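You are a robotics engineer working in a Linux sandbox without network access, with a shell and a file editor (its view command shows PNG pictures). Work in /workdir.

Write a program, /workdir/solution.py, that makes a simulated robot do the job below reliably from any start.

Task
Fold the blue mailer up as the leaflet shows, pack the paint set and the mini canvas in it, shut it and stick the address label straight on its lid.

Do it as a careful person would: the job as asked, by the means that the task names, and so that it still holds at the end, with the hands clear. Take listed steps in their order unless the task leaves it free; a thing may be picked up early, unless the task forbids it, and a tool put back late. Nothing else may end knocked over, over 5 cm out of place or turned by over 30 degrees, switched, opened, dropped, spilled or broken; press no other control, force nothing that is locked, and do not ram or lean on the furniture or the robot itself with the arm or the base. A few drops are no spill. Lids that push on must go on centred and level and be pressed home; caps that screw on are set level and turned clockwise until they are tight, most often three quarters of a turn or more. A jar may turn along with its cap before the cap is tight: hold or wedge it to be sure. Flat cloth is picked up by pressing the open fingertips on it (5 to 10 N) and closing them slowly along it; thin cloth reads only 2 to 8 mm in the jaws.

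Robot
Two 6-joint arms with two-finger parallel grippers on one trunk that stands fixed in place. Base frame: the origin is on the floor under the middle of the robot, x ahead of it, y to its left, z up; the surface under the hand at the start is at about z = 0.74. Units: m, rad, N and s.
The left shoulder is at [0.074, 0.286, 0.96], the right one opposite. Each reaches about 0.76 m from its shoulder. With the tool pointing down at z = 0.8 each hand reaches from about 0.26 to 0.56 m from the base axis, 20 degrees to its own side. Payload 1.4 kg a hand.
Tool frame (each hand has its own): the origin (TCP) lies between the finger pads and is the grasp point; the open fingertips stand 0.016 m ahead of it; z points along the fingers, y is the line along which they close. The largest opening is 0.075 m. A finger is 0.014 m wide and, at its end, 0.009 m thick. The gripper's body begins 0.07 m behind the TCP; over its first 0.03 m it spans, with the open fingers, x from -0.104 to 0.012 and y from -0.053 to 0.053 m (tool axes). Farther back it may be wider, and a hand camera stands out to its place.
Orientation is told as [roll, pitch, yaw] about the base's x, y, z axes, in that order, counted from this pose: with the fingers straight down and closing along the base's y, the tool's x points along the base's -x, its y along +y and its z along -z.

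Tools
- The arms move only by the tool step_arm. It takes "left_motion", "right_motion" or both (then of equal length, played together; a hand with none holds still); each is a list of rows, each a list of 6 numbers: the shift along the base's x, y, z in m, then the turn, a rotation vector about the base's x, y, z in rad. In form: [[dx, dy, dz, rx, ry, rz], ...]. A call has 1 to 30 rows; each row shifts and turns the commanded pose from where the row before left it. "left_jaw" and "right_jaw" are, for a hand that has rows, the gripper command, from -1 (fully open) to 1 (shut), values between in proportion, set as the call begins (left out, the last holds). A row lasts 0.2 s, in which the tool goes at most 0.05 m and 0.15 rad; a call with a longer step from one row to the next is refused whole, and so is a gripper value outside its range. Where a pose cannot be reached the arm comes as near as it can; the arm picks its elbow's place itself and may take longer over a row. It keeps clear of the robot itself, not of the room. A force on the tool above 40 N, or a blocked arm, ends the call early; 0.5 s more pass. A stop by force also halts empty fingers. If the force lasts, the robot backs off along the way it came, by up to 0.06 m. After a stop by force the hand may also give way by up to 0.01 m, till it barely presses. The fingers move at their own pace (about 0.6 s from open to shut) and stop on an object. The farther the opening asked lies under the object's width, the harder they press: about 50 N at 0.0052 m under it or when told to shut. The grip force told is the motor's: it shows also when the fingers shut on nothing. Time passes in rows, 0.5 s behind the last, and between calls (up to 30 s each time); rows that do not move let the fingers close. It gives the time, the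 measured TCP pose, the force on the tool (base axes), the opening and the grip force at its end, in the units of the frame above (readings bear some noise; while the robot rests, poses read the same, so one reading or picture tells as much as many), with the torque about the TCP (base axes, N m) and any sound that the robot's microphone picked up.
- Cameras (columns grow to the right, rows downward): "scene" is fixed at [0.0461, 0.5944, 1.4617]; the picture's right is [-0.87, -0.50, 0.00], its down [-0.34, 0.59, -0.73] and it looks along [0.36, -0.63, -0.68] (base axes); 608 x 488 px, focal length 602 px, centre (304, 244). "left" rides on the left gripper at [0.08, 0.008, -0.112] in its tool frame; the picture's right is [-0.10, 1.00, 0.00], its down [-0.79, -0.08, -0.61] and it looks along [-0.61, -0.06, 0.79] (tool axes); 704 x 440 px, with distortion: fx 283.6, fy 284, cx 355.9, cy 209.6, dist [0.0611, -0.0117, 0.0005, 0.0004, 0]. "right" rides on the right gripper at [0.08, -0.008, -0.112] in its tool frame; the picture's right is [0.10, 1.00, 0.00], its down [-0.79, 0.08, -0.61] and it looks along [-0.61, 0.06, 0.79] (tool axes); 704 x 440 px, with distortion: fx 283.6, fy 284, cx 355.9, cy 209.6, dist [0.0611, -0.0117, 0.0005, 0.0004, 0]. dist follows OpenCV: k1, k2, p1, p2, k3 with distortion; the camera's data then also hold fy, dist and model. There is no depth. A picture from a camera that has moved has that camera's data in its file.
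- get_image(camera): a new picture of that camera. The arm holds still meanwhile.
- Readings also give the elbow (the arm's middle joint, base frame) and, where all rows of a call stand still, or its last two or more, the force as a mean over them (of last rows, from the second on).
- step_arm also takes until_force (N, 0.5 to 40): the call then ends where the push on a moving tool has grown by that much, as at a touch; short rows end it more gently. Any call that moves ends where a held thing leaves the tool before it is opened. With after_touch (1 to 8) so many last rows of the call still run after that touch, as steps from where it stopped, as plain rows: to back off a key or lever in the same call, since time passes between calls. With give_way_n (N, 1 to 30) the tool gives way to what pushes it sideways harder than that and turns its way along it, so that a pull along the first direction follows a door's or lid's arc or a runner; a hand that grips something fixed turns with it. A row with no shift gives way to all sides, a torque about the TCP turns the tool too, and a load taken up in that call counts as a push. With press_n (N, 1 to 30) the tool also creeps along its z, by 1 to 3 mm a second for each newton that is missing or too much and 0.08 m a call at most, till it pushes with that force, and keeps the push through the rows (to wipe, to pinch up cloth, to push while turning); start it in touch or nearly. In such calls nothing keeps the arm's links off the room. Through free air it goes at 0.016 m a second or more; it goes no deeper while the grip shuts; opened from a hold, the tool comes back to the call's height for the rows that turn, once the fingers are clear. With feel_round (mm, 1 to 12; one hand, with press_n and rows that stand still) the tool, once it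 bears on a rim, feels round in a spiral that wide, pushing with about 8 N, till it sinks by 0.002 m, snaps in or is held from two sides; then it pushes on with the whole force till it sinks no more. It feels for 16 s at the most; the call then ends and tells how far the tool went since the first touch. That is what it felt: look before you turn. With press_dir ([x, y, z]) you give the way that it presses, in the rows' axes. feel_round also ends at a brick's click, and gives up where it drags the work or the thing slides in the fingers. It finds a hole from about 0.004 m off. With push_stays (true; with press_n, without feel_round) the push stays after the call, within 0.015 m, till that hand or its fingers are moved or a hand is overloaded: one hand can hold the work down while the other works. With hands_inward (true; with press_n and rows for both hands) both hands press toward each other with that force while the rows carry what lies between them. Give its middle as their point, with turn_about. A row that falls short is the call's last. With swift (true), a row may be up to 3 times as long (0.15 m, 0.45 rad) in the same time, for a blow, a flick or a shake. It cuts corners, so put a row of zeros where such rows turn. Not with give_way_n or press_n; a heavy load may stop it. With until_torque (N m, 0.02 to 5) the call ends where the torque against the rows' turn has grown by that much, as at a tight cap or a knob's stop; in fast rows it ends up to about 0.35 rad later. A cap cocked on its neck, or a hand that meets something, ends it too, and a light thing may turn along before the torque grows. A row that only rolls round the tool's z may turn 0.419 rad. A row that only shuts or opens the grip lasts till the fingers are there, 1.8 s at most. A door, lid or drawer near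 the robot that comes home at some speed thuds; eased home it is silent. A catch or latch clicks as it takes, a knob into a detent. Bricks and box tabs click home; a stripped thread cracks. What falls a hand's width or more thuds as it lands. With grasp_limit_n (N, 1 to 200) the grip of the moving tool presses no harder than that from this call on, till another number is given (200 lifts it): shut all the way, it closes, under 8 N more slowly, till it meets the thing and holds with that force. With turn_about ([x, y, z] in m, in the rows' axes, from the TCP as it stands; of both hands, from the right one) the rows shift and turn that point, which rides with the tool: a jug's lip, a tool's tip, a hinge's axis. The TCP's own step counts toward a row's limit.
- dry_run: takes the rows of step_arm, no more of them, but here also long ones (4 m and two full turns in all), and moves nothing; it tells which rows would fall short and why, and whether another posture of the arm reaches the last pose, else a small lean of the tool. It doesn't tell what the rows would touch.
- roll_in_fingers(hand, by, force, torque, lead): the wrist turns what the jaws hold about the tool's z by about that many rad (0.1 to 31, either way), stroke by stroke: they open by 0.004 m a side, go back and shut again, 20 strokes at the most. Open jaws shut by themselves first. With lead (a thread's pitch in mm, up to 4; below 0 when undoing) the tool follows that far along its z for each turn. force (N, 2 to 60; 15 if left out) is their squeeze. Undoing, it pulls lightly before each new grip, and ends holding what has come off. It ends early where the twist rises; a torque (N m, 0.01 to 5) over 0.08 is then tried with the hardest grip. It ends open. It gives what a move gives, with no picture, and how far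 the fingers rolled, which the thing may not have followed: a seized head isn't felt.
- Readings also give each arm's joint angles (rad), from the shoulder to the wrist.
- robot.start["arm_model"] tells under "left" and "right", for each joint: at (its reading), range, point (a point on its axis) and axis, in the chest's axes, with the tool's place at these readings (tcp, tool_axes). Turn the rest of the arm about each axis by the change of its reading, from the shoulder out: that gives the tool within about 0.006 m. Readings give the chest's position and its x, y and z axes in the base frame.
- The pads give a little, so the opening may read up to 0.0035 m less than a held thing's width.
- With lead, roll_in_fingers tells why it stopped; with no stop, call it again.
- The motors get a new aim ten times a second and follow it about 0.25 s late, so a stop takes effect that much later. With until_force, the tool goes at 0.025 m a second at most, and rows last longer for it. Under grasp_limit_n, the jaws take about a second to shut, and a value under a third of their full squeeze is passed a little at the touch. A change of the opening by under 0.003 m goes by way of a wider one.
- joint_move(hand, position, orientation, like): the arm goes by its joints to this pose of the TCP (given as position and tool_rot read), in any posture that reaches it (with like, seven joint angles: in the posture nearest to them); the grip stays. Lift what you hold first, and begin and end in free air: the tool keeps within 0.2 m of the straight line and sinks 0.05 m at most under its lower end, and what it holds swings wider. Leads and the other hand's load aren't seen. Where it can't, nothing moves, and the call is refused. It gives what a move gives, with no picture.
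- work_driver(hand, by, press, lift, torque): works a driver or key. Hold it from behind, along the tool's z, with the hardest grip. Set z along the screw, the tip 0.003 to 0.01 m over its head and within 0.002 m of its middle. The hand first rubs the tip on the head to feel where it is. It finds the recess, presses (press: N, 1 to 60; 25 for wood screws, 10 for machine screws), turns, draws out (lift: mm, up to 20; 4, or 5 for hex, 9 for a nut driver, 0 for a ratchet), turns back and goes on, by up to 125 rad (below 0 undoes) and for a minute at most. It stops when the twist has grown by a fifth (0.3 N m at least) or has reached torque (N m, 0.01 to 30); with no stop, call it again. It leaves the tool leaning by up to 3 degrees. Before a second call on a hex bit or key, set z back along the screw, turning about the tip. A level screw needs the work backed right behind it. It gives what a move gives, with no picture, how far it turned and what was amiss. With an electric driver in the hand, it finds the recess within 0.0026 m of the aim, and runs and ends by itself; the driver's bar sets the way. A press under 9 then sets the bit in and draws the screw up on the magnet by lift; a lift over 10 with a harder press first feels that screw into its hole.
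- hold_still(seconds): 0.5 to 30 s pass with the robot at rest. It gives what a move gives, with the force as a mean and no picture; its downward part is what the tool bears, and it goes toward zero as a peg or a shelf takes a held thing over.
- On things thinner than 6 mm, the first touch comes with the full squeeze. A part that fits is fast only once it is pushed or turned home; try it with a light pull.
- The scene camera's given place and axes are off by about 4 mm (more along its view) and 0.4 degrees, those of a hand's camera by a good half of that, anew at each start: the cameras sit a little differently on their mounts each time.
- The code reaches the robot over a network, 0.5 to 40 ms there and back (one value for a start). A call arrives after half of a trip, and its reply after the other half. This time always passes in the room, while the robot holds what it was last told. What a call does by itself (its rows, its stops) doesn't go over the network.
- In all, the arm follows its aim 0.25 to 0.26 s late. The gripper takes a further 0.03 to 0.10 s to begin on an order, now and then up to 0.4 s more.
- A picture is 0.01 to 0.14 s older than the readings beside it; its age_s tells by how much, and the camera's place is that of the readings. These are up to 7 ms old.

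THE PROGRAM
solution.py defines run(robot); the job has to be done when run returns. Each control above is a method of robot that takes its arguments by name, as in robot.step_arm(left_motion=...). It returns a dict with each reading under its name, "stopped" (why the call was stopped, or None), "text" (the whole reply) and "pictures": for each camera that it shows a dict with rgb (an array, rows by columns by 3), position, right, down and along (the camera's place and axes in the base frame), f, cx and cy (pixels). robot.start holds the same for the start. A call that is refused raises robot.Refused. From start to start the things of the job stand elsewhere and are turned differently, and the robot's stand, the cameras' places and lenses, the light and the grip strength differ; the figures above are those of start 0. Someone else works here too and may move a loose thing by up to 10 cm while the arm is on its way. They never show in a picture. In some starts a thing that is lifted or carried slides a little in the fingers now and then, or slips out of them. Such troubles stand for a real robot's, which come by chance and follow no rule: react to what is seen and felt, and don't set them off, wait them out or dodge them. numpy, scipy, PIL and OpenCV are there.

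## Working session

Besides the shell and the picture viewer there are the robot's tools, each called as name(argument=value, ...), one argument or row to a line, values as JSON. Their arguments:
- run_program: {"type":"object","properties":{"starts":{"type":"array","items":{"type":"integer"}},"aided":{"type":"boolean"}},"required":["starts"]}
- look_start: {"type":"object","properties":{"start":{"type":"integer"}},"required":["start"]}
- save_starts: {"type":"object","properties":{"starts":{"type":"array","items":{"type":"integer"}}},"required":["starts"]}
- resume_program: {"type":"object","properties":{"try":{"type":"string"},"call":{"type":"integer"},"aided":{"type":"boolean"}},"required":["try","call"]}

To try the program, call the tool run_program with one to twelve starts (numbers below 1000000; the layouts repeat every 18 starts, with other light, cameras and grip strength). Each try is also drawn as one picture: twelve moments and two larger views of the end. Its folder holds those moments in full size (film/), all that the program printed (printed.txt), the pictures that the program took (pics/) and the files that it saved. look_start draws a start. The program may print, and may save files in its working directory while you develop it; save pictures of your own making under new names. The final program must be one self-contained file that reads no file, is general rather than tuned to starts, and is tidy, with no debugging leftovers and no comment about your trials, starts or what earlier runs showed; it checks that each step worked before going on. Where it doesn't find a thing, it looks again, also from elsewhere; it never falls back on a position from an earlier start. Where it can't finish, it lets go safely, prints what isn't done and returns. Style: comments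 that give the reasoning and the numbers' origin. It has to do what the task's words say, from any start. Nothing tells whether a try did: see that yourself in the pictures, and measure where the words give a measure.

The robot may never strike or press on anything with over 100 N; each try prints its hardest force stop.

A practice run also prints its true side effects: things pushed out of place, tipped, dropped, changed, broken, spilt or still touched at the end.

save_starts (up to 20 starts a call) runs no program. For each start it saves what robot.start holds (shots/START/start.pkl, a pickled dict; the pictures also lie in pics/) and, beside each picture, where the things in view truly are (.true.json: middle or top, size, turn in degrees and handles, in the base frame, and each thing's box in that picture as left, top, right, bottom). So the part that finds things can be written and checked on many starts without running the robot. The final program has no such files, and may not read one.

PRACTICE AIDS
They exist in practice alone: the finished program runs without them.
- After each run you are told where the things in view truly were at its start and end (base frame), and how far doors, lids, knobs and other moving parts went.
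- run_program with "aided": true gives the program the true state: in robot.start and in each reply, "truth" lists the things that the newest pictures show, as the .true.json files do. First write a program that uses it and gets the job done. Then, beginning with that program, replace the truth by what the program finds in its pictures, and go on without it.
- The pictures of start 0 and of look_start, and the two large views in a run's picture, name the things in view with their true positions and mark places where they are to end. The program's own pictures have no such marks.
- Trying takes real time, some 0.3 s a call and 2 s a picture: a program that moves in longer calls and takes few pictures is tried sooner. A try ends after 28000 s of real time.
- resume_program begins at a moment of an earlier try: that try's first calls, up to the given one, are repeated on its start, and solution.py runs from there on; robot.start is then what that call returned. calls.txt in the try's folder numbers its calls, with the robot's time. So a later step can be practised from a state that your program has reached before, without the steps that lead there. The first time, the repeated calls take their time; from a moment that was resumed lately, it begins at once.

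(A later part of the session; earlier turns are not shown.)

run_program(
  starts=[15,2,4,5,10],
  aided=true,
)

```text
start 15: the program ran to its end; ended at 863 s after 534 calls; force stops 1, the hardest at 40 N; side effects: post mailer lid is still touched; post mailer flap is still touched; picture: runs/080_start15/film.png
truly, at the start (base frame, m): blue mailer middle [0.393, 0.045, 0.742], turned 68.0 degrees; paint set middle [0.235, -0.211, 0.749], turned 154.0 degrees; blue mailer inside top [0.39, 0.047, 0.743], turned 68.0 degrees; mini canvas middle [0.36, -0.314, 0.748], turned -110.0 degrees; address label middle [0.283, 0.324, 0.815], turned -66.0 degrees; blue mailer left inner wall middle [0.326, -0.125, 0.742], turned to -0.0 degrees (shut 90.0, open 0.0); blue mailer left wall top middle [0.338, -0.095, 0.742], turned to -0.0 degrees (shut 90.0, open 0.0); blue mailer left outer wall middle [0.35, -0.064, 0.742], turned to -0.0 degrees (shut 90.0, open 0.0); blue mailer back wall middle [0.32, 0.074, 0.742], turned to -0.0 degrees (shut 90.0, open 0.0); blue mailer lid middle [0.249, 0.103, 0.742], turned to -0.0 degrees (shut 90.0, open 0.0); blue mailer right back ear middle [0.361, 0.172, 0.742], turned to -0.0 degrees (shut 90.0, open 0.0); blue mailer right lid wing middle [0.285, 0.194, 0.742], turned to -0.0 degrees (shut 90.0, open 0.0); blue mailer left back ear middle [0.283, -0.025, 0.742], turned to -0.0 degrees (shut 90.0, open 0.0); blue mailer left front ear middle [0.426, -0.082, 0.742], turned to -0.0 degrees (shut 90.0, open 0.0); blue mailer tuck flap middle [0.181, 0.129, 0.742], turned to 0.0 degrees (shut 90.0, open 0.0); blue mailer right outer wall middle [0.437, 0.155, 0.742], turned to -0.0 degrees (shut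 90.0, open 0.0)
truly, at the end (base frame, m): blue mailer middle [0.283, 0.271, 0.818], turned 139.0 degrees; paint set middle [0.463, -0.402, 0.749], turned -120.0 degrees; blue mailer inside top [0.281, 0.267, 0.817], turned 139.0 degrees; mini canvas middle [0.36, -0.314, 0.748], turned -110.0 degrees; address label middle [0.283, 0.324, 0.815], turned -66.0 degrees; blue mailer right front ear middle [0.243, 0.325, 0.889], turned to 80.6 degrees (shut 90.0, open 0.0); blue mailer right wall top middle [0.194, 0.318, 0.906], turned to 34.4 degrees (shut 90.0, open 0.0); blue mailer right outer wall middle [0.208, 0.322, 0.877], turned to 52.3 degrees (shut 90.0, open 0.0); blue mailer right inner wall middle [0.212, 0.294, 0.908], turned to 71.1 degrees (shut 90.0, open 0.0); blue mailer front wall middle [0.32, 0.284, 0.863], turned to 82.7 degrees (shut 90.0, open 0.0); easel cheek middle [0.281, -0.5, 0.827], turned -90.0 degrees; easel parts holder middle [0.28, -0.5, 0.749], turned -90.0 degrees; label feeder middle [0.327, 0.343, 0.777], turned -66.0 degrees; blue mailer right lid wing middle [0.163, 0.213, 0.894], turned to 88.7 degrees (shut 90.0, open 0.0); cross bar middle [0.28, -0.542, 0.764], turned 0.0 degrees; blue mailer back wall middle [0.245, 0.225, 0.82], turned to 84.0 degrees (shut 90.0, open 0.0)
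truly, parts that move: blue mailer left inner wall turns from 90 (shut) to 0 (open) degrees: -0 at the start, -0.4 to 74 on the way, 29 at the end; blue mailer left wall top turns from 90 (shut) to 0 (open) degrees: -0 at the start, -0.1 to 65.7 on the way, 23.9 at the end; blue mailer left outer wall turns from 90 (shut) to 0 (open) degrees: -0 at the start, -2.7 to 9.3 on the way, -1.6 at the end; blue mailer back wall turns from 90 (shut) to 0 (open) degrees: -0 at the start, -0.2 to 162.9 on the way, 84 at the end; blue mailer lid turns from 90 (shut) to 0 (open) degrees: -0 at the start, -106.3 to 10.1 on the way, -55.6 at the end; blue mailer right back ear turns from 90 (shut) to 0 (open) degrees: -0 at the start, -78.8 to 136.5 on the way, 81.6 at the end; blue mailer right lid wing turns from 90 (shut) to 0 (open) degrees: -0 at the start, -0 to 162.6 on the way, 88.7 at the end; blue mailer left back ear turns from 90 (shut) to 0 (open) degrees: -0 at the start, -78.8 to 136.8 on the way, 69.5 at the end
EXC

start 2: the program ran to its end; ended at 895 s after 569 calls; force stops 12, the hardest at 52 N; side effects: none; picture: runs/080_start2/film.png
truly, at the start (base frame, m): blue mailer middle [0.362, -0.122, 0.742], turned -110.0 degrees; paint set middle [0.399, -0.403, 0.749], turned 56.0 degrees; blue mailer inside top [0.365, -0.123, 0.743], turned -110.0 degrees; mini canvas middle [0.26, -0.441, 0.748], turned -75.0 degrees; address label middle [0.471, 0.217, 0.815], turned -59.0 degrees; blue mailer right inner wall middle [0.298, -0.293, 0.742], turned to -0.0 degrees (shut 90.0, open 0.0); blue mailer left front ear middle [0.326, 0.004, 0.742], turned to -0.0 degrees (shut 90.0, open 0.0); blue mailer right wall top middle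 [0.309, -0.263, 0.742], turned to -0.0 degrees (shut 90.0, open 0.0); blue mailer front wall middle [0.288, -0.095, 0.742], turned to -0.0 degrees (shut 90.0, open 0.0); blue mailer right outer wall middle [0.32, -0.233, 0.742], turned to -0.0 degrees (shut 90.0, open 0.0); blue mailer right back ear middle [0.397, -0.248, 0.742], turned to -0.0 degrees (shut 90.0, open 0.0); blue mailer left outer wall middle [0.403, -0.011, 0.742], turned to -0.0 degrees (shut 90.0, open 0.0); blue mailer right front ear middle [0.252, -0.195, 0.742], turned to -0.0 degrees (shut 90.0, open 0.0); blue mailer left wall top middle [0.414, 0.019, 0.742], turned to -0.0 degrees (shut 90.0, open 0.0); blue mailer left inner wall middle [0.425, 0.049, 0.742], turned to -0.0 degrees (shut 90.0, open 0.0); easel cheek middle [0.331, -0.558, 0.827], turned -90.0 degrees
truly, at the end (base frame, m): blue mailer middle [0.432, -0.008, 0.741], turned 162.0 degrees; paint set middle [0.399, -0.403, 0.749], turned 56.0 degrees; blue mailer inside top [0.431, -0.012, 0.743], turned 162.0 degrees; mini canvas middle [0.26, -0.441, 0.748], turned -75.0 degrees; address label middle [0.471, 0.217, 0.815], turned -59.0 degrees; blue mailer tuck flap middle [0.387, -0.146, 0.866], turned to -33.4 degrees (shut 90.0, open 0.0); blue mailer right front ear middle [0.361, 0.059, 0.776], turned to 79.7 degrees (shut 90.0, open 0.0); blue mailer front wall middle [0.451, 0.05, 0.768], turned to 64.8 degrees (shut 90.0, open 0.0); blue mailer right lid wing middle [0.331, -0.075, 0.806], turned to 94.4 degrees (shut 90.0, open 0.0); blue mailer right outer wall middle [0.32, 0.029, 0.742], turned to 0.4 degrees (shut 90.0, open 0.0); blue mailer right inner wall middle [0.279, 0.042, 0.773], turned to 40.4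 degrees (shut 90.0, open 0.0); blue mailer lid middle [0.396, -0.119, 0.802], turned to 64.2 degrees (shut 90.0, open 0.0); blue mailer right wall top middle [0.289, 0.038, 0.744], turned to 32.9 degrees (shut 90.0, open 0.0); blue mailer back wall middle [0.408, -0.082, 0.748], turned to 13.6 degrees (shut 90.0, open 0.0); blue mailer right back ear middle [0.307, -0.048, 0.749], turned to 1.3 degrees (shut 90.0, open 0.0); blue mailer left front ear middle [0.53, 0.004, 0.776], turned to 78.3 degrees (shut 90.0, open 0.0)
truly, parts that move: blue mailer right inner wall turns from 90 (shut) to 0 (open) degrees: -0 at the start, -0.2 to 77.6 on the way, 40.4 at the end; blue mailer left front ear turns from 90 (shut) to 0 (open) degrees: -0 at the start, -0.2 to 133.6 on the way, 78.3 at the end; blue mailer right wall top turns from 90 (shut) to 0 (open) degrees: -0 at the start, -0 to 68.9 on the way, 32.9 at the end; blue mailer front wall turns from 90 (shut) to 0 (open) degrees: -0 at the start, -0 to 126.6 on the way, 64.8 at the end; blue mailer right outer wall turns from 90 (shut) to 0 (open) degrees: -0 at the start, -0.3 to 1.1 on the way, 0.4 at the end; blue mailer right back ear turns from 90 (shut) to 0 (open) degrees: -0 at the start, -0 to 1.4 on the way, 1.3 at the end; blue mailer left outer wall turns from 90 (shut) to 0 (open) degrees: -0 at the start, -0.4 to 0.7 on the way, 0.3 at the end; blue mailer right front ear turns from 90 (shut) to 0 (open) degrees: -0 at the start, -0 to 135.8 on the way, 79.7 at the end
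EXC

start 4: the program ran to its end; ended at 860 s after 544 calls; force stops 1, the hardest at 40 N; side effects: none; picture: runs/080_start4/film.png
truly, at the start (base frame, m): blue mailer middle [0.295, -0.082, 0.741], turned -79.0 degrees; paint set middle [0.488, -0.398, 0.749], turned -180.0 degrees; blue mailer inside top [0.298, -0.081, 0.743], turned -79.0 degrees; mini canvas middle [0.471, -0.295, 0.748], turned 128.0 degrees; address label middle [0.465, 0.283, 0.815], turned -108.0 degrees; blue mailer left outer wall middle [0.273, 0.034, 0.741], turned to -0.0 degrees (shut 90.0, open 0.0); blue mailer left wall top middle [0.267, 0.066, 0.741], turned to -0.0 degrees (shut 90.0, open 0.0); blue mailer left inner wall middle [0.261, 0.098, 0.741], turned to -0.0 degrees (shut 90.0, open 0.0); blue mailer left back ear middle [0.351, 0.037, 0.741], turned to 0.0 degrees (shut 90.0, open 0.0); blue mailer left front ear middle [0.199, 0.009, 0.741], turned to -0.0 degrees (shut 90.0, open 0.0); easel cheek middle [0.331, -0.508, 0.827], turned -90.0 degrees; easel cheek middle [0.331, -0.55, 0.827], turned -90.0 degrees; blue mailer back wall middle [0.372, -0.068, 0.741], turned to -0.0 degrees (shut 90.0, open 0.0); blue mailer front wall middle [0.218, -0.096, 0.741], turned to 0.0 degrees (shut 90.0, open 0.0); blue mailer left lid wing middle [0.429, 0.043, 0.741], turned to 0.0 degrees (shut 90.0, open 0.0); cross bar middle [0.33, -0.592, 0.764], turned 0.0 degrees
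truly, at the end (base frame, m): blue mailer middle [0.37, -0.001, 0.741], turned 96.0 degrees; paint set middle [0.488, -0.398, 0.749], turned -180.0 degrees; blue mailer inside top [0.366, -0.002, 0.743], turned 96.0 degrees; mini canvas middle [0.549, -0.311, 0.748], turned 139.0 degrees; address label middle [0.465, 0.283, 0.815], turned -108.0 degrees; blue mailer right front ear middle [0.394, 0.09, 0.773], turned to 80.7 degrees (shut 90.0, open 0.0); blue mailer right inner wall middle [0.356, 0.14, 0.785], turned to 31.9 degrees (shut 90.0, open 0.0); blue mailer right back ear middle [0.33, 0.083, 0.771], turned to 81.1 degrees (shut 90.0, open 0.0); blue mailer right lid wing middle [0.278, 0.065, 0.843], turned to 95.9 degrees (shut 90.0, open 0.0); blue mailer right outer wall middle [0.358, 0.116, 0.746], turned to 9.0 degrees (shut 90.0, open 0.0); blue mailer right wall top middle [0.355, 0.146, 0.754], turned to 62.4 degrees (shut 90.0, open 0.0); blue mailer front wall middle [0.424, 0.004, 0.77], turned to 79.6 degrees (shut 90.0, open 0.0); blue mailer back wall middle [0.318, -0.007, 0.771], turned to 84.2 degrees (shut 90.0, open 0.0); blue mailer lid middle [0.274, -0.011, 0.824], turned to -53.8 degrees (shut 90.0, open 0.0); blue mailer left inner wall middle [0.385, -0.152, 0.776], turned to 38.0 degrees (shut 90.0, open 0.0); blue mailer left wall top middle [0.385, -0.15, 0.744], turned to 52.8 degrees (shut 90.0, open 0.0)
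truly, parts that move: blue mailer left outer wall turns from 90 (shut) to 0 (open) degrees: -0 at the start, -0.3 to 8.8 on the way, 0 at the end; blue mailer left wall top turns from 90 (shut) to 0 (open) degrees: -0 at the start, -0 to 91.9 on the way, 52.8 at the end; blue mailer left inner wall turns from 90 (shut) to 0 (open) degrees: -0 at the start, -0.3 to 73.7 on the way, 38 at the end; blue mailer left back ear turns from 90 (shut) to 0 (open) degrees: 0 at the start, -76.6 to 136.7 on the way, 80.8 at the end; blue mailer left front ear turns from 90 (shut) to 0 (open) degrees: -0 at the start, -67.2 to 133.5 on the way, 78.6 at the end; blue mailer back wall turns from 90 (shut) to 0 (open) degrees: -0 at the start, -0.2 to 161.9 on the way, 84.2 at the end; blue mailer front wall turns from 90 (shut) to 0 (open) degrees: 0 at the start, 0 to 157.5 on the way, 79.6 at the end; blue mailer left lid wing turns from 90 (shut) to 0 (open) degrees: 0 at the start, 0 to 160 on the way, 87.8 at the end

start 5: the program ran to its end; ended at 878 s after 546 calls; force stops 6, the hardest at 45 N; side effects: none; picture: runs/080_start5/film.png
truly, at the start (base frame, m): blue mailer middle [0.421, 0.09, 0.741], turned -123.0 degrees; paint set middle [0.453, -0.285, 0.749], turned 134.0 degrees; blue mailer inside top [0.425, 0.088, 0.743], turned -123.0 degrees; mini canvas middle [0.441, -0.152, 0.748], turned 21.0 degrees; address label middle [0.399, 0.395, 0.815], turned -87.0 degrees; blue mailer right inner wall middle [0.322, -0.063, 0.741], turned to -0.0 degrees (shut 90.0, open 0.0); blue mailer right wall top middle [0.34, -0.036, 0.741], turned to -0.0 degrees (shut 90.0, open 0.0); blue mailer right outer wall middle [0.358,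 -0.009, 0.741], turned to -0.0 degrees (shut 90.0, open 0.0); blue mailer right back ear middle [0.429, -0.041, 0.741], turned to 0.0 degrees (shut 90.0, open 0.0); blue mailer right front ear middle [0.299, 0.043, 0.741], turned to -0.0 degrees (shut 90.0, open 0.0); blue mailer right lid wing middle [0.499, -0.076, 0.741], turned to 0.0 degrees (shut 90.0, open 0.0); blue mailer front wall middle [0.356, 0.133, 0.741], turned to 0.0 degrees (shut 90.0, open 0.0); blue mailer left front ear middle [0.414, 0.221, 0.741], turned to -0.0 degrees (shut 90.0, open 0.0); blue mailer back wall middle [0.488, 0.048, 0.741], turned to -0.0 degrees (shut 90.0, open 0.0); blue mailer lid middle [0.552, 0.006, 0.741], turned to -0.0 degrees (shut 90.0, open 0.0); blue mailer left outer wall middle [0.485, 0.19, 0.741], turned to -0.0 degrees (shut 90.0, open 0.0)
truly, at the end (base frame, m): blue mailer middle [0.407, -0.109, 0.741], turned -1.0 degrees; paint set middle [0.453, -0.285, 0.749], turned 134.0 degrees; blue mailer inside top [0.407, -0.105, 0.743], turned -1.0 degrees; mini canvas middle [0.558, -0.359, 0.748], turned -30.0 degrees; address label middle [0.399, 0.395, 0.815], turned -87.0 degrees; blue mailer left front ear middle [0.317, -0.138, 0.771], turned to 79.4 degrees (shut 90.0, open 0.0); blue mailer tuck flap middle [0.41, 0.039, 0.863], turned to -31.1 degrees (shut 90.0, open 0.0); blue mailer front wall middle [0.405, -0.161, 0.771], turned to 85.1 degrees (shut 90.0, open 0.0); blue mailer left inner wall middle [0.246, -0.105, 0.773], turned to 39.2 degrees (shut 90.0, open 0.0); blue mailer left outer wall middle [0.289, -0.106, 0.742], turned to 0.1 degrees (shut 90.0, open 0.0); blue mailer left lid wing middle [0.332, -0.01, 0.805], turned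 to 89.2 degrees (shut 90.0, open 0.0); blue mailer left wall top middle [0.256, -0.106, 0.744], turned to 35.9 degrees (shut 90.0, open 0.0); blue mailer left back ear middle [0.302, -0.03, 0.748], turned to 1.3 degrees (shut 90.0, open 0.0); blue mailer lid middle [0.409, 0.009, 0.799], turned to 63.9 degrees (shut 90.0, open 0.0); blue mailer back wall middle [0.408, -0.031, 0.748], turned to 11.7 degrees (shut 90.0, open 0.0); blue mailer right front ear middle [0.495, -0.142, 0.771], turned to 79.3 degrees (shut 90.0, open 0.0)
truly, parts that move: blue mailer right inner wall turns from 90 (shut) to 0 (open) degrees: -0 at the start, -0.4 to 74.6 on the way, 36.6 at the end; blue mailer right wall top turns from 90 (shut) to 0 (open) degrees: -0 at the start, -0 to 88.3 on the way, 39.9 at the end; blue mailer right outer wall turns from 90 (shut) to 0 (open) degrees: -0 at the start, -0.4 to 1.1 on the way, 0.4 at the end; blue mailer right back ear turns from 90 (shut) to 0 (open) degrees: 0 at the start, 0 to 1 on the way, 0.7 at the end; blue mailer right front ear turns from 90 (shut) to 0 (open) degrees: -0 at the start, -72.6 to 135 on the way, 79.3 at the end; blue mailer right lid wing turns from 90 (shut) to 0 (open) degrees: 0 at the start, 0 to 161 on the way, 96 at the end; blue mailer front wall turns from 90 (shut) to 0 (open) degrees: 0 at the start, 0 to 159.2 on the way, 85.1 at the end; blue mailer left front ear turns from 90 (shut) to 0 (open) degrees: -0 at the start, -72.6 to 135 on the way, 79.4 at the end
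EXC

start 10: the program ran to its end; ended at 158 s after 126 calls; force stops 2, the hardest at 40 N; side effects: none; picture: runs/080_start10/film.png
truly, at the start (base frame, m): blue mailer middle [0.41, -0.138, 0.742], turned -11.0 degrees; paint set middle [0.496, -0.4, 0.749], turned 36.0 degrees; blue mailer inside top [0.411, -0.134, 0.743], turned -11.0 degrees; mini canvas middle [0.255, -0.41, 0.748], turned 147.0 degrees; address label middle [0.353, 0.245, 0.815], turned -90.0 degrees; blue mailer left back ear middle [0.32, -0.042, 0.742], turned to -0.0 degrees (shut 90.0, open 0.0); blue mailer left front ear middle [0.291, -0.193, 0.742], turned to -0.0 degrees (shut 90.0, open 0.0); blue mailer left lid wing middle [0.343, 0.033, 0.742], turned to -0.0 degrees (shut 90.0, open 0.0); blue mailer left wall top middle [0.262, -0.109, 0.742], turned to -0.0 degrees (shut 90.0, open 0.0); blue mailer left inner wall middle [0.23, -0.103, 0.742], turned to -0.0 degrees (shut 90.0, open 0.0); blue mailer left outer wall middle [0.294, -0.116, 0.742], turned to -0.0 degrees (shut 90.0, open 0.0); blue mailer front wall middle [0.395, -0.215, 0.742], turned to -0.0 degrees (shut 90.0, open 0.0); blue mailer back wall middle [0.425, -0.061, 0.742], turned to -0.0 degrees (shut 90.0, open 0.0); blue mailer lid middle [0.44, 0.014, 0.742], turned to -0.0 degrees (shut 90.0, open 0.0); blue mailer tuck flap middle [0.454, 0.086, 0.742], turned to 0.0 degrees (shut 90.0, open 0.0); blue mailer right front ear middle [0.499, -0.234, 0.742], turned to -0.0 degrees (shut 90.0, open 0.0)
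truly, at the end (base frame, m): blue mailer middle [0.415, -0.15, 0.741], turned -9.0 degrees; paint set middle [0.496, -0.4, 0.749], turned 36.0 degrees; blue mailer inside top [0.416, -0.146, 0.743], turned -9.0 degrees; mini canvas middle [0.255, -0.41, 0.748], turned 147.0 degrees; blue mailer back wall middle [0.427, -0.072, 0.742], turned to 0.0 degrees (shut 90.0, open 0.0); blue mailer front wall middle [0.403, -0.227, 0.742], turned to 0.4 degrees (shut 90.0, open 0.0); blue mailer left outer wall middle [0.298, -0.132, 0.742], turned to 0.1 degrees (shut 90.0, open 0.0); blue mailer left back ear middle [0.322, -0.058, 0.742], turned to 0.1 degrees (shut 90.0, open 0.0); blue mailer right outer wall middle [0.532, -0.168, 0.742], turned to 0.1 degrees (shut 90.0, open 0.0); blue mailer left front ear middle [0.299, -0.21, 0.742], turned to 0.0 degrees (shut 90.0, open 0.0); blue mailer right back ear middle [0.532, -0.09, 0.742], turned to 0.1 degrees (shut 90.0, open 0.0); blue mailer lid middle [0.438, 0.004, 0.742], turned to -0.0 degrees (shut 90.0, open 0.0); blue mailer left wall top middle [0.266, -0.127, 0.742], turned to -0.0 degrees (shut 90.0, open 0.0); blue mailer right front ear middle [0.509, -0.242, 0.742], turned to 0.0 degrees (shut 90.0, open 0.0); blue mailer right wall top middle [0.564, -0.173, 0.742], turned to -0.1 degrees (shut 90.0, open 0.0); blue mailer left lid wing middle [0.341, 0.018, 0.742], turned to 0.1 degrees (shut 90.0, open 0.0)
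truly, parts that move: blue mailer left back ear turns from 90 (shut) to 0 (open) degrees: -0 at the start, -0 to 0.1 on the way, 0.1 at the end; blue mailer left front ear turns from 90 (shut) to 0 (open) degrees: -0 at the start, -0 to -0 on the way, 0 at the end; blue mailer left lid wing turns from 90 (shut) to 0 (open) degrees: -0 at the start, -0 to 0.1 on the way, 0.1 at the end; blue mailer left wall top turns from 90 (shut) to 0 (open) degrees: -0 at the start, -0 to -0 on the way, -0 at the end; blue mailer left inner wall turns from 90 (shut) to 0 (open) degrees: -0 at the start, -0 to -0 on the way, -0 at the end; blue mailer left outer wall turns from 90 (shut) to 0 (open) degrees: -0 at the start, -0 to 0.4 on the way, 0.1 at the end; blue mailer front wall turns from 90 (shut) to 0 (open) degrees: -0 at the start, -0 to 0.4 on the way, 0.4 at the end; blue mailer back wall turns from 90 (shut) to 0 (open) degrees: -0 at the start, -0 to 0.1 on the way, 0 at the end
EXC
```

```bash
cd /workdir; for s in 15 2 4 5; do echo "## $s"; sed -n '/mark b/,$p' runs/080_start$s/out.txt | grep -vE "^station|^  File|^    [ a-z~^]|cpu|aside|find" | sed 's/ \[-*0\.[0-9]*, -*0\.[0-9]*\] -*[0-9]*\.0//' | cut -c1-150; done
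```

```text
## 15
== mark b 321
   look rlw=89   
-- turn a front ear in right (-11.9, 0.022, 1, -14) ((('outer', -1), -118, 0), (130, 26), 180)
   ear [ 62.2 -29.7  32.9] [0. 2. 5.] 1.7 51 rfe=134   
   look fw=84 rfe=79   
   look    
-- turn a front ear in left (28.1, 0.0807369741824096, -1, 8) ((('outer', 1), 118, 0), (0, 14), 270)
   ear [-64.6 -30.4  33.4] [-5. -1.  3.] 1.9 51 lfe=136 1  
   look lfe=80   
   look lwt=32   
-- fold the back wall right (25, 1, -20) (('floor', 25, -18), (-21.80140948635181, 10.770329614269007), 0)
   lift [ 27.2  89.3 160. ] [4. 9. 0.] 2.1 51 bw=69 l=10 tf=5   
   regrip [ 25.4 130.3 110.3] [1. 2. 3.] 2.9 8 bw=51 l=5 tf=1   
   free 128.262 139.025 145.132 [27.6 68.2 77.2] [-1.  1. 15.] 2.3 51 bw=143 l=-105 rbe=-17 tf=3   
   back 171.789 171.886 167.374 [22.1  4.4 82.3] [-1.  4. 22.] 2.2 51 bw=163 lbe=-79 l=-96 rbe=-79   
   look bw=93 lbe=-45 l=-53 rbe=-45 tf=16   
== mark c 401
   look bw=90 fw=88   
-- turn a back ear in right (-24.799999999999997, 0.04747791639863416, 1, 0) ((('outer', 1), 118, 0), (-50, 14), 90)
   ear [-61.8  29.8  32.6] [-2.  1.  5.] 1.8 51 lbe=137   
   look lbe=81   
   look bw=88   
-- turn a back ear in left (-4.700000000000003, 0.0807369741824096, -1, 0) ((('outer', -1), -118, 0), (180, 14), 90)
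   ear [61.6 28.4 30.3] [-1. -3.  0.] 2.0 51 rbe=136   
   look rbe=81   
== mark d 445
   look fw=84   
-- roll a side wall over left (26, 1, 0) (('floor', -43, 15), (160, 18), 120) {'front': 84, 'back': 87, "('wing', 1)": 89, "('wing', -1)": 88, 'tuck':
   drag [135.8  26.1  47.4] [ 2.  1. -2.] 0.0 40 riw=44 row=41 rwt=50   
   push [100.8  26.9  41.2] [ 2. -1. -2.] 0.0 39 bw=85 fw=82 rbe=88 rfe=88 riw=36 row=84 rwt=34   
   look rbe=81 row=46   
   over [76.  24.8 55.8] [-1. -6.  1.] 20.2 5 rbe=88 riw=77 row=84 rwt=52   
   wipe 17.4 [81.1 25.1 51.7] [1. 3. 2.] 17.7 2 riw=93 row=87 rwt=54   
   ride [81.  26.1 38.9] [4. 5. 2.] 17.7 1 riw=101 rwt=61   
   clamp [82.8 25.4 36.5] [-0. -0.  5.] 8.2 39 riw=115 row=90 rwt=65   
   drag [83.1 26.2 35. ] [-1. -3. 19.] 8.2 38 rfe=90   
   clamp [83.1 26.1 35.4] [-2. -3. 15.] 8.2 39  1  
   drag [83.8 29.1 33. ] [-0. -3. 27.] 8.2 39  1  
   open [84.1 28.9 20.4] [1. 0. 4.] 22.4 1 riw=107 rwt=57   
   up [85.3 27.3 86.9] [ 1.  1. -3.] 22.0 1 rwt=54 16  
   pressed [88.1 27.1 50.6] [-0. -0.  1.] 7.9 32 l=-55 rbe=90 riw=120 rwt=60 1  
   look  1  
== mark f1 502
   look  1  
   look bw=86 fw=76 lbe=70 lfe=72 liw=37 l=-58 rbe=83 tf=20 24  
   look bw=84 fw=82 lfe=80 liw=29 low=-2 lwt=24 l=-56 28  
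Traceback (most recent call last):
<run_path>.Trouble: there is no room to roll a side wall over

## 2
== mark b 410
   look    
-- turn a front ear in left (0.1, 0.022, -1, -14) ((('outer', 1), 118, 0), (50, 14), 90)
   ear [-63.3 -35.4  37. ] [-1.  1.  1.] 2.0 57 lfe=134   
   look fw=67 lfe=79   
-- turn a front ear in left (40.0, 0.0807369741824096, 1, -7) ((('outer', -1), -118, 0), (0, 0), 270)
   ear [ 60.5 -37.8  37. ] [-5.  4. -3.] 1.8 57 fw=66 rfe=136   
   look rfe=80   
   look    
-- fold the back wall right (25, 1, -20) (('floor', 25, -18), (-21.80140948635181, 10.770329614269007), 0)
  stop 0 stopped in row 3 (right hand): the force on the tool passed its limit at 43
!! stopped in row 3 (right hand): the force on the tool passed its limit at 43 N (the readings are from after the stop); the commanded pose is now the
   look rwt=32   
   look    
-- fold the back wall right (25, 1, 0) (('floor', 25, -18), (-21.80140948635181, 10.770329614269007), 0)
   lift [ 26.1  88.7 159.9] [3. 7. 1.] 1.8 57 bw=69 l=10 tf=5   
   regrip [ 27.  132.9 108.7] [2. 5. 6.] 2.5 57 bw=18 l=54 tf=-15   
   free 130.005 138.512 137.311 [29.4 64.8 83.5] [-1.  5. 28.] 2.5 57 bw=10 l=110 tf=-80   
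   back 167.844 171.781 167.14 [25.8 11.4 80.7] [ 3. -2. 17.] 2.0 58 bw=45 tf=-88   
   look bw=22 l=60 tf=-34   
-- fold the back wall right (25, 1, -20) (('floor', 25, -18), (-21.80140948635181, 10.770329614269007), 0)
  stop 0 stopped in row 5 (right hand): the force on the tool passed its limit at 46
!! stopped in row 5 (right hand): the force on the tool passed its limit at 46 N (the readings are from after the stop); the commanded pose is now the
   look bw=14 l=64   
   look rwt=33   
-- fold the back wall right (25, 1, 0) (('floor', 25, -18), (-21.80140948635181, 10.770329614269007), 0)
  stop 0 stopped in row 5 (right hand): the force on the tool passed its limit at 52
!! stopped in row 5 (right hand): the force on the tool passed its limit at 52 N (the readings are from after the stop); the commanded pose is now the
   look bw=9 tf=-25   
   look    
-- fold the back wall right (25, 1, -20) (('floor', 25, -18), (-21.80140948635181, 10.770329614269007), 0)
  stop 0 stopped in row 6 (right hand): the force on the tool passed its limit at 42
!! stopped in row 6 (right hand): the force on the tool passed its limit at 42 N (the readings are from after the stop); the commanded pose is now the
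   look bw=14 tf=-33   
Traceback (most recent call last):
<run_path>.Trouble: it didn't work to fold the back wall

## 4
== mark b 339
   look llw=88   
-- turn a front ear in right (-36.5, 0.022, 1, 0) ((('outer', -1), -118, 0), (130, 14), 90)
   ear [ 64.7 -27.7  31.2] [4. 2. 1.] 1.9 52 fw=90 rfe=137   
!! left hand out of reach, approached as far as the arm can: row 6 (row 6: the arm would meet the other arm; short by 0.003 m and 0.0 rad)
   look rfe=81   
   look fw=88   
-- turn a front ear in left (-36.4, 0.022, -1, -7) ((('outer', 1), 118, 0), (0, 0), 90)
   ear [-64.5 -29.8  31.8] [-3.  3.  2.] 1.8 52 lfe=133   
!! right hand out of reach, approached as far as the arm can: row 4 (row 4: the arm would meet the other arm; short by 0.009 m and 0.0 rad)
   look lfe=79   
-- fold the back wall right (25, 1, 0) (('floor', 25, -18), (-90.0, 4.0), 0)
   lift [ 27.5  86.3 160.2] [-3.  3.  2.] 2.0 52 bw=70 l=9 tf=4   
   regrip [ 26.5 127.6 108.9] [-0.  1.  0.] 2.6 11 bw=51 l=5 tf=1   
   free 131.82 137.502 140.988 [26.1 67.9 80.6] [ 5. -2. 13.] 3.1 52 bw=138 l=-100 rbe=-7 tf=5   
   back 168 169.038 164.049 [26.  10.6 83.9] [ 0.  1. 18.] 2.4 52 bw=162 lbe=-77 l=-97 rbe=-77 tf=2   
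   look bw=92 lbe=-43 l=-52 rbe=-43 tf=18   
== mark c 429
   look    
-- turn a back ear in right (-3.0, 0.0807369741824096, 1, 0) ((('outer', 1), 118, 0), (-50, 14), 90)
   ear [-59.7  26.9  31.1] [ 1. -2.  1.] 1.1 52 bw=90 lbe=137   
   look bw=87 lbe=81 lwt=34   
   look    
-- turn a back ear in left (-2.8999999999999986, 0.0807369741824096, -1, 8) ((('outer', -1), -118, 0), (180, 14), 90)
   ear [59.5 29.2 32.7] [-2. -4.  3.] 1.6 52 rbe=137   
   look rbe=81 rfe=76   
== mark d 473
   look lwt=38   
-- roll a side wall over left (26, 1, -7) (('floor', -43, -20), (180, 18), 180) {'front': 86, 'back': 86, "('wing', 1)": 96, "('wing', -1)": 88, 'tuck
   drag [136.   26.   49.3] [ 1. -1. -4.] 0.1 40 riw=56 row=25 rwt=49   
   push [100.2  26.9  43.8] [2. 1. 0.] 0.1 40 fw=81 rbe=87 rfe=83 riw=48 row=11 rwt=96   
   look rbe=81 riw=40 row=5 rwt=61   
!! a side wall doesn't stay up
   look    
-- roll a side wall over left (26, 1, -7) (('floor', -43, 15), (160, 18), 120) {'front': 81, 'back': 86, "('wing', 1)": 96, "('wing', -1)": 88, 'tuck'
   drag [125.7  27.8  48.5] [ 1. -1. -2.] 0.1 40 rfe=81 riw=45 row=12 rwt=76   
  stop 0 stopped in row 16 (right hand): the force on the tool passed its limit at 4
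!! stopped in row 16 (right hand): the force on the tool passed its limit at 40 N (the readings are from after the stop); the commanded pose is now th
   look riw=32 rwt=62   
== mark f1 511
-- roll a side wall over right (26, -1, 7) (('floor', 43, -20), (0, 18), -20) {'front': 81, 'back': 85, "('wing', 1)": 96, "('wing', -1)": 88, 'tuck':
   drag [-133.7   26.1   47.9] [-2. -4. -3.] 0.1 0 fw=80 liw=54 low=9 lwt=61 row=9   
   push [-101.8   26.2   40.3] [-2. -3. -2.] 0.1 0 bw=85 liw=57 low=4 lwt=92   
   look liw=38 low=0 lwt=51   
!! a side wall doesn't stay up
   look    
-- roll a side wall over right (26, -1, 7) (('floor', 43, -20), (0, 18), 0) {'front': 80, 'back': 85, "('wing', 1)": 96, "('wing', -1)": 88, 'tuck': 1
   drag [-127.1   24.8   48. ] [-1. -3. -2.] 0.1 0 liw=48 low=5 lwt=74   
   push [-100.8   25.4   42.1] [-1. -3. -2.] 0.1 1 liw=56 lwt=92   
   look liw=38 low=0 lwt=53   
!! a side wall doesn't stay up
   look    
== mark f-1 544
## 5
== mark b 385
   look    
-- turn a front ear in right (-40.4, 0.022, 1, 0) ((('outer', -1), -118, 0), (130, 14), 90)
   ear [ 64.9 -21.3  32.5] [4. 4. 4.] 1.6 52 fw=88 rfe=135 rwt=40   
   look fw=86 rfe=80   
   look    
-- turn a front ear in left (-0.3999999999999986, 0.0807369741824096, -1, 8) ((('outer', 1), 118, 0), (0, 14), 270)
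   ear [-58.6 -22.6  34.4] [-1. -2.  5.] 1.7 52 lfe=135 liw=36 lwt=27   
   look fw=84 lfe=80   
   look fw=88   
-- fold the back wall left (-25, -1, 20) (('floor', -25, -18), (-158.19859051364818, 10.770329614269007), 180)
  stop 0 stopped in row 3 (left hand): the force on the tool passed its limit at 44 
!! stopped in row 3 (left hand): the force on the tool passed its limit at 44 N (the readings are from after the stop); the commanded pose is now the 
   look    
-- fold the back wall left (-25, -1, 0) (('floor', -25, -18), (-90.0, 4.0), 180)
   lift [-28.   87.6 160.3] [0. 6. 2.] 2.0 52 bw=69 l=10 tf=4   
   regrip [-27.9 139.7 108. ] [-1. 11. 11.] 2.3 52 bw=32 l=27 tf=-0   
   free 134.758 133.067 143.317 [-31.   74.1  78.7] [ 0. 11. 29.] 8.0 52 bw=2 l=110 tf=-73   
   back 160 157.336 159.435 [-30.7  37.8  84. ] [ 1.  8. 28.] 4.5 52 bw=10 fw=86 low=2 tf=-56 3  
   look bw=13 l=52 tf=-21   
-- fold the back wall left (-25, -1, 20) (('floor', -25, -18), (-158.19859051364818, 10.770329614269007), 180)
  stop 0 stopped in row 4 (left hand): the force on the tool passed its limit at 44 
!! stopped in row 4 (left hand): the force on the tool passed its limit at 44 N (the readings are from after the stop); the commanded pose is now the 
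   look bw=8 l=50 tf=4   
-- fold the back wall left (-25, -1, 0) (('floor', -25, -18), (-90.0, 4.0), 180)
   lift [-25.8  82.8 155.9] [-7.  5. -6.] 1.9 52 bw=57 l=31 tf=-7 1  
   regrip [-26.  127.7 109.7] [1. 1. 3.] 2.2 52 bw=14 l=63 tf=-22   
   free 128.985 136.523 137.386 [-30.6  67.3  83.4] [-3.  6. 27.] 1.8 52 bw=8 l=110 tf=-78   
   back 168 172.109 167.432 [-27.6  11.   80.5] [-1. -1. 19.] 2.1 52 bw=45 tf=-88   
   look bw=17 l=61 tf=-32   
   look liw=39 low=-1 lwt=36   
-- fold the back wall left (-25, -1, 20) (('floor', -45, -18), (-158.19859051364818, 10.770329614269007), 180)
  stop 0 stopped in row 6 (left hand): the force on the tool passed its limit at 45 
!! stopped in row 6 (left hand): the force on the tool passed its limit at 45 N (the readings are from after the stop); the commanded pose is now the 
   look bw=12 l=64   
Traceback (most recent call last):
<run_path>.Trouble: it didn't work to fold the back wall
```

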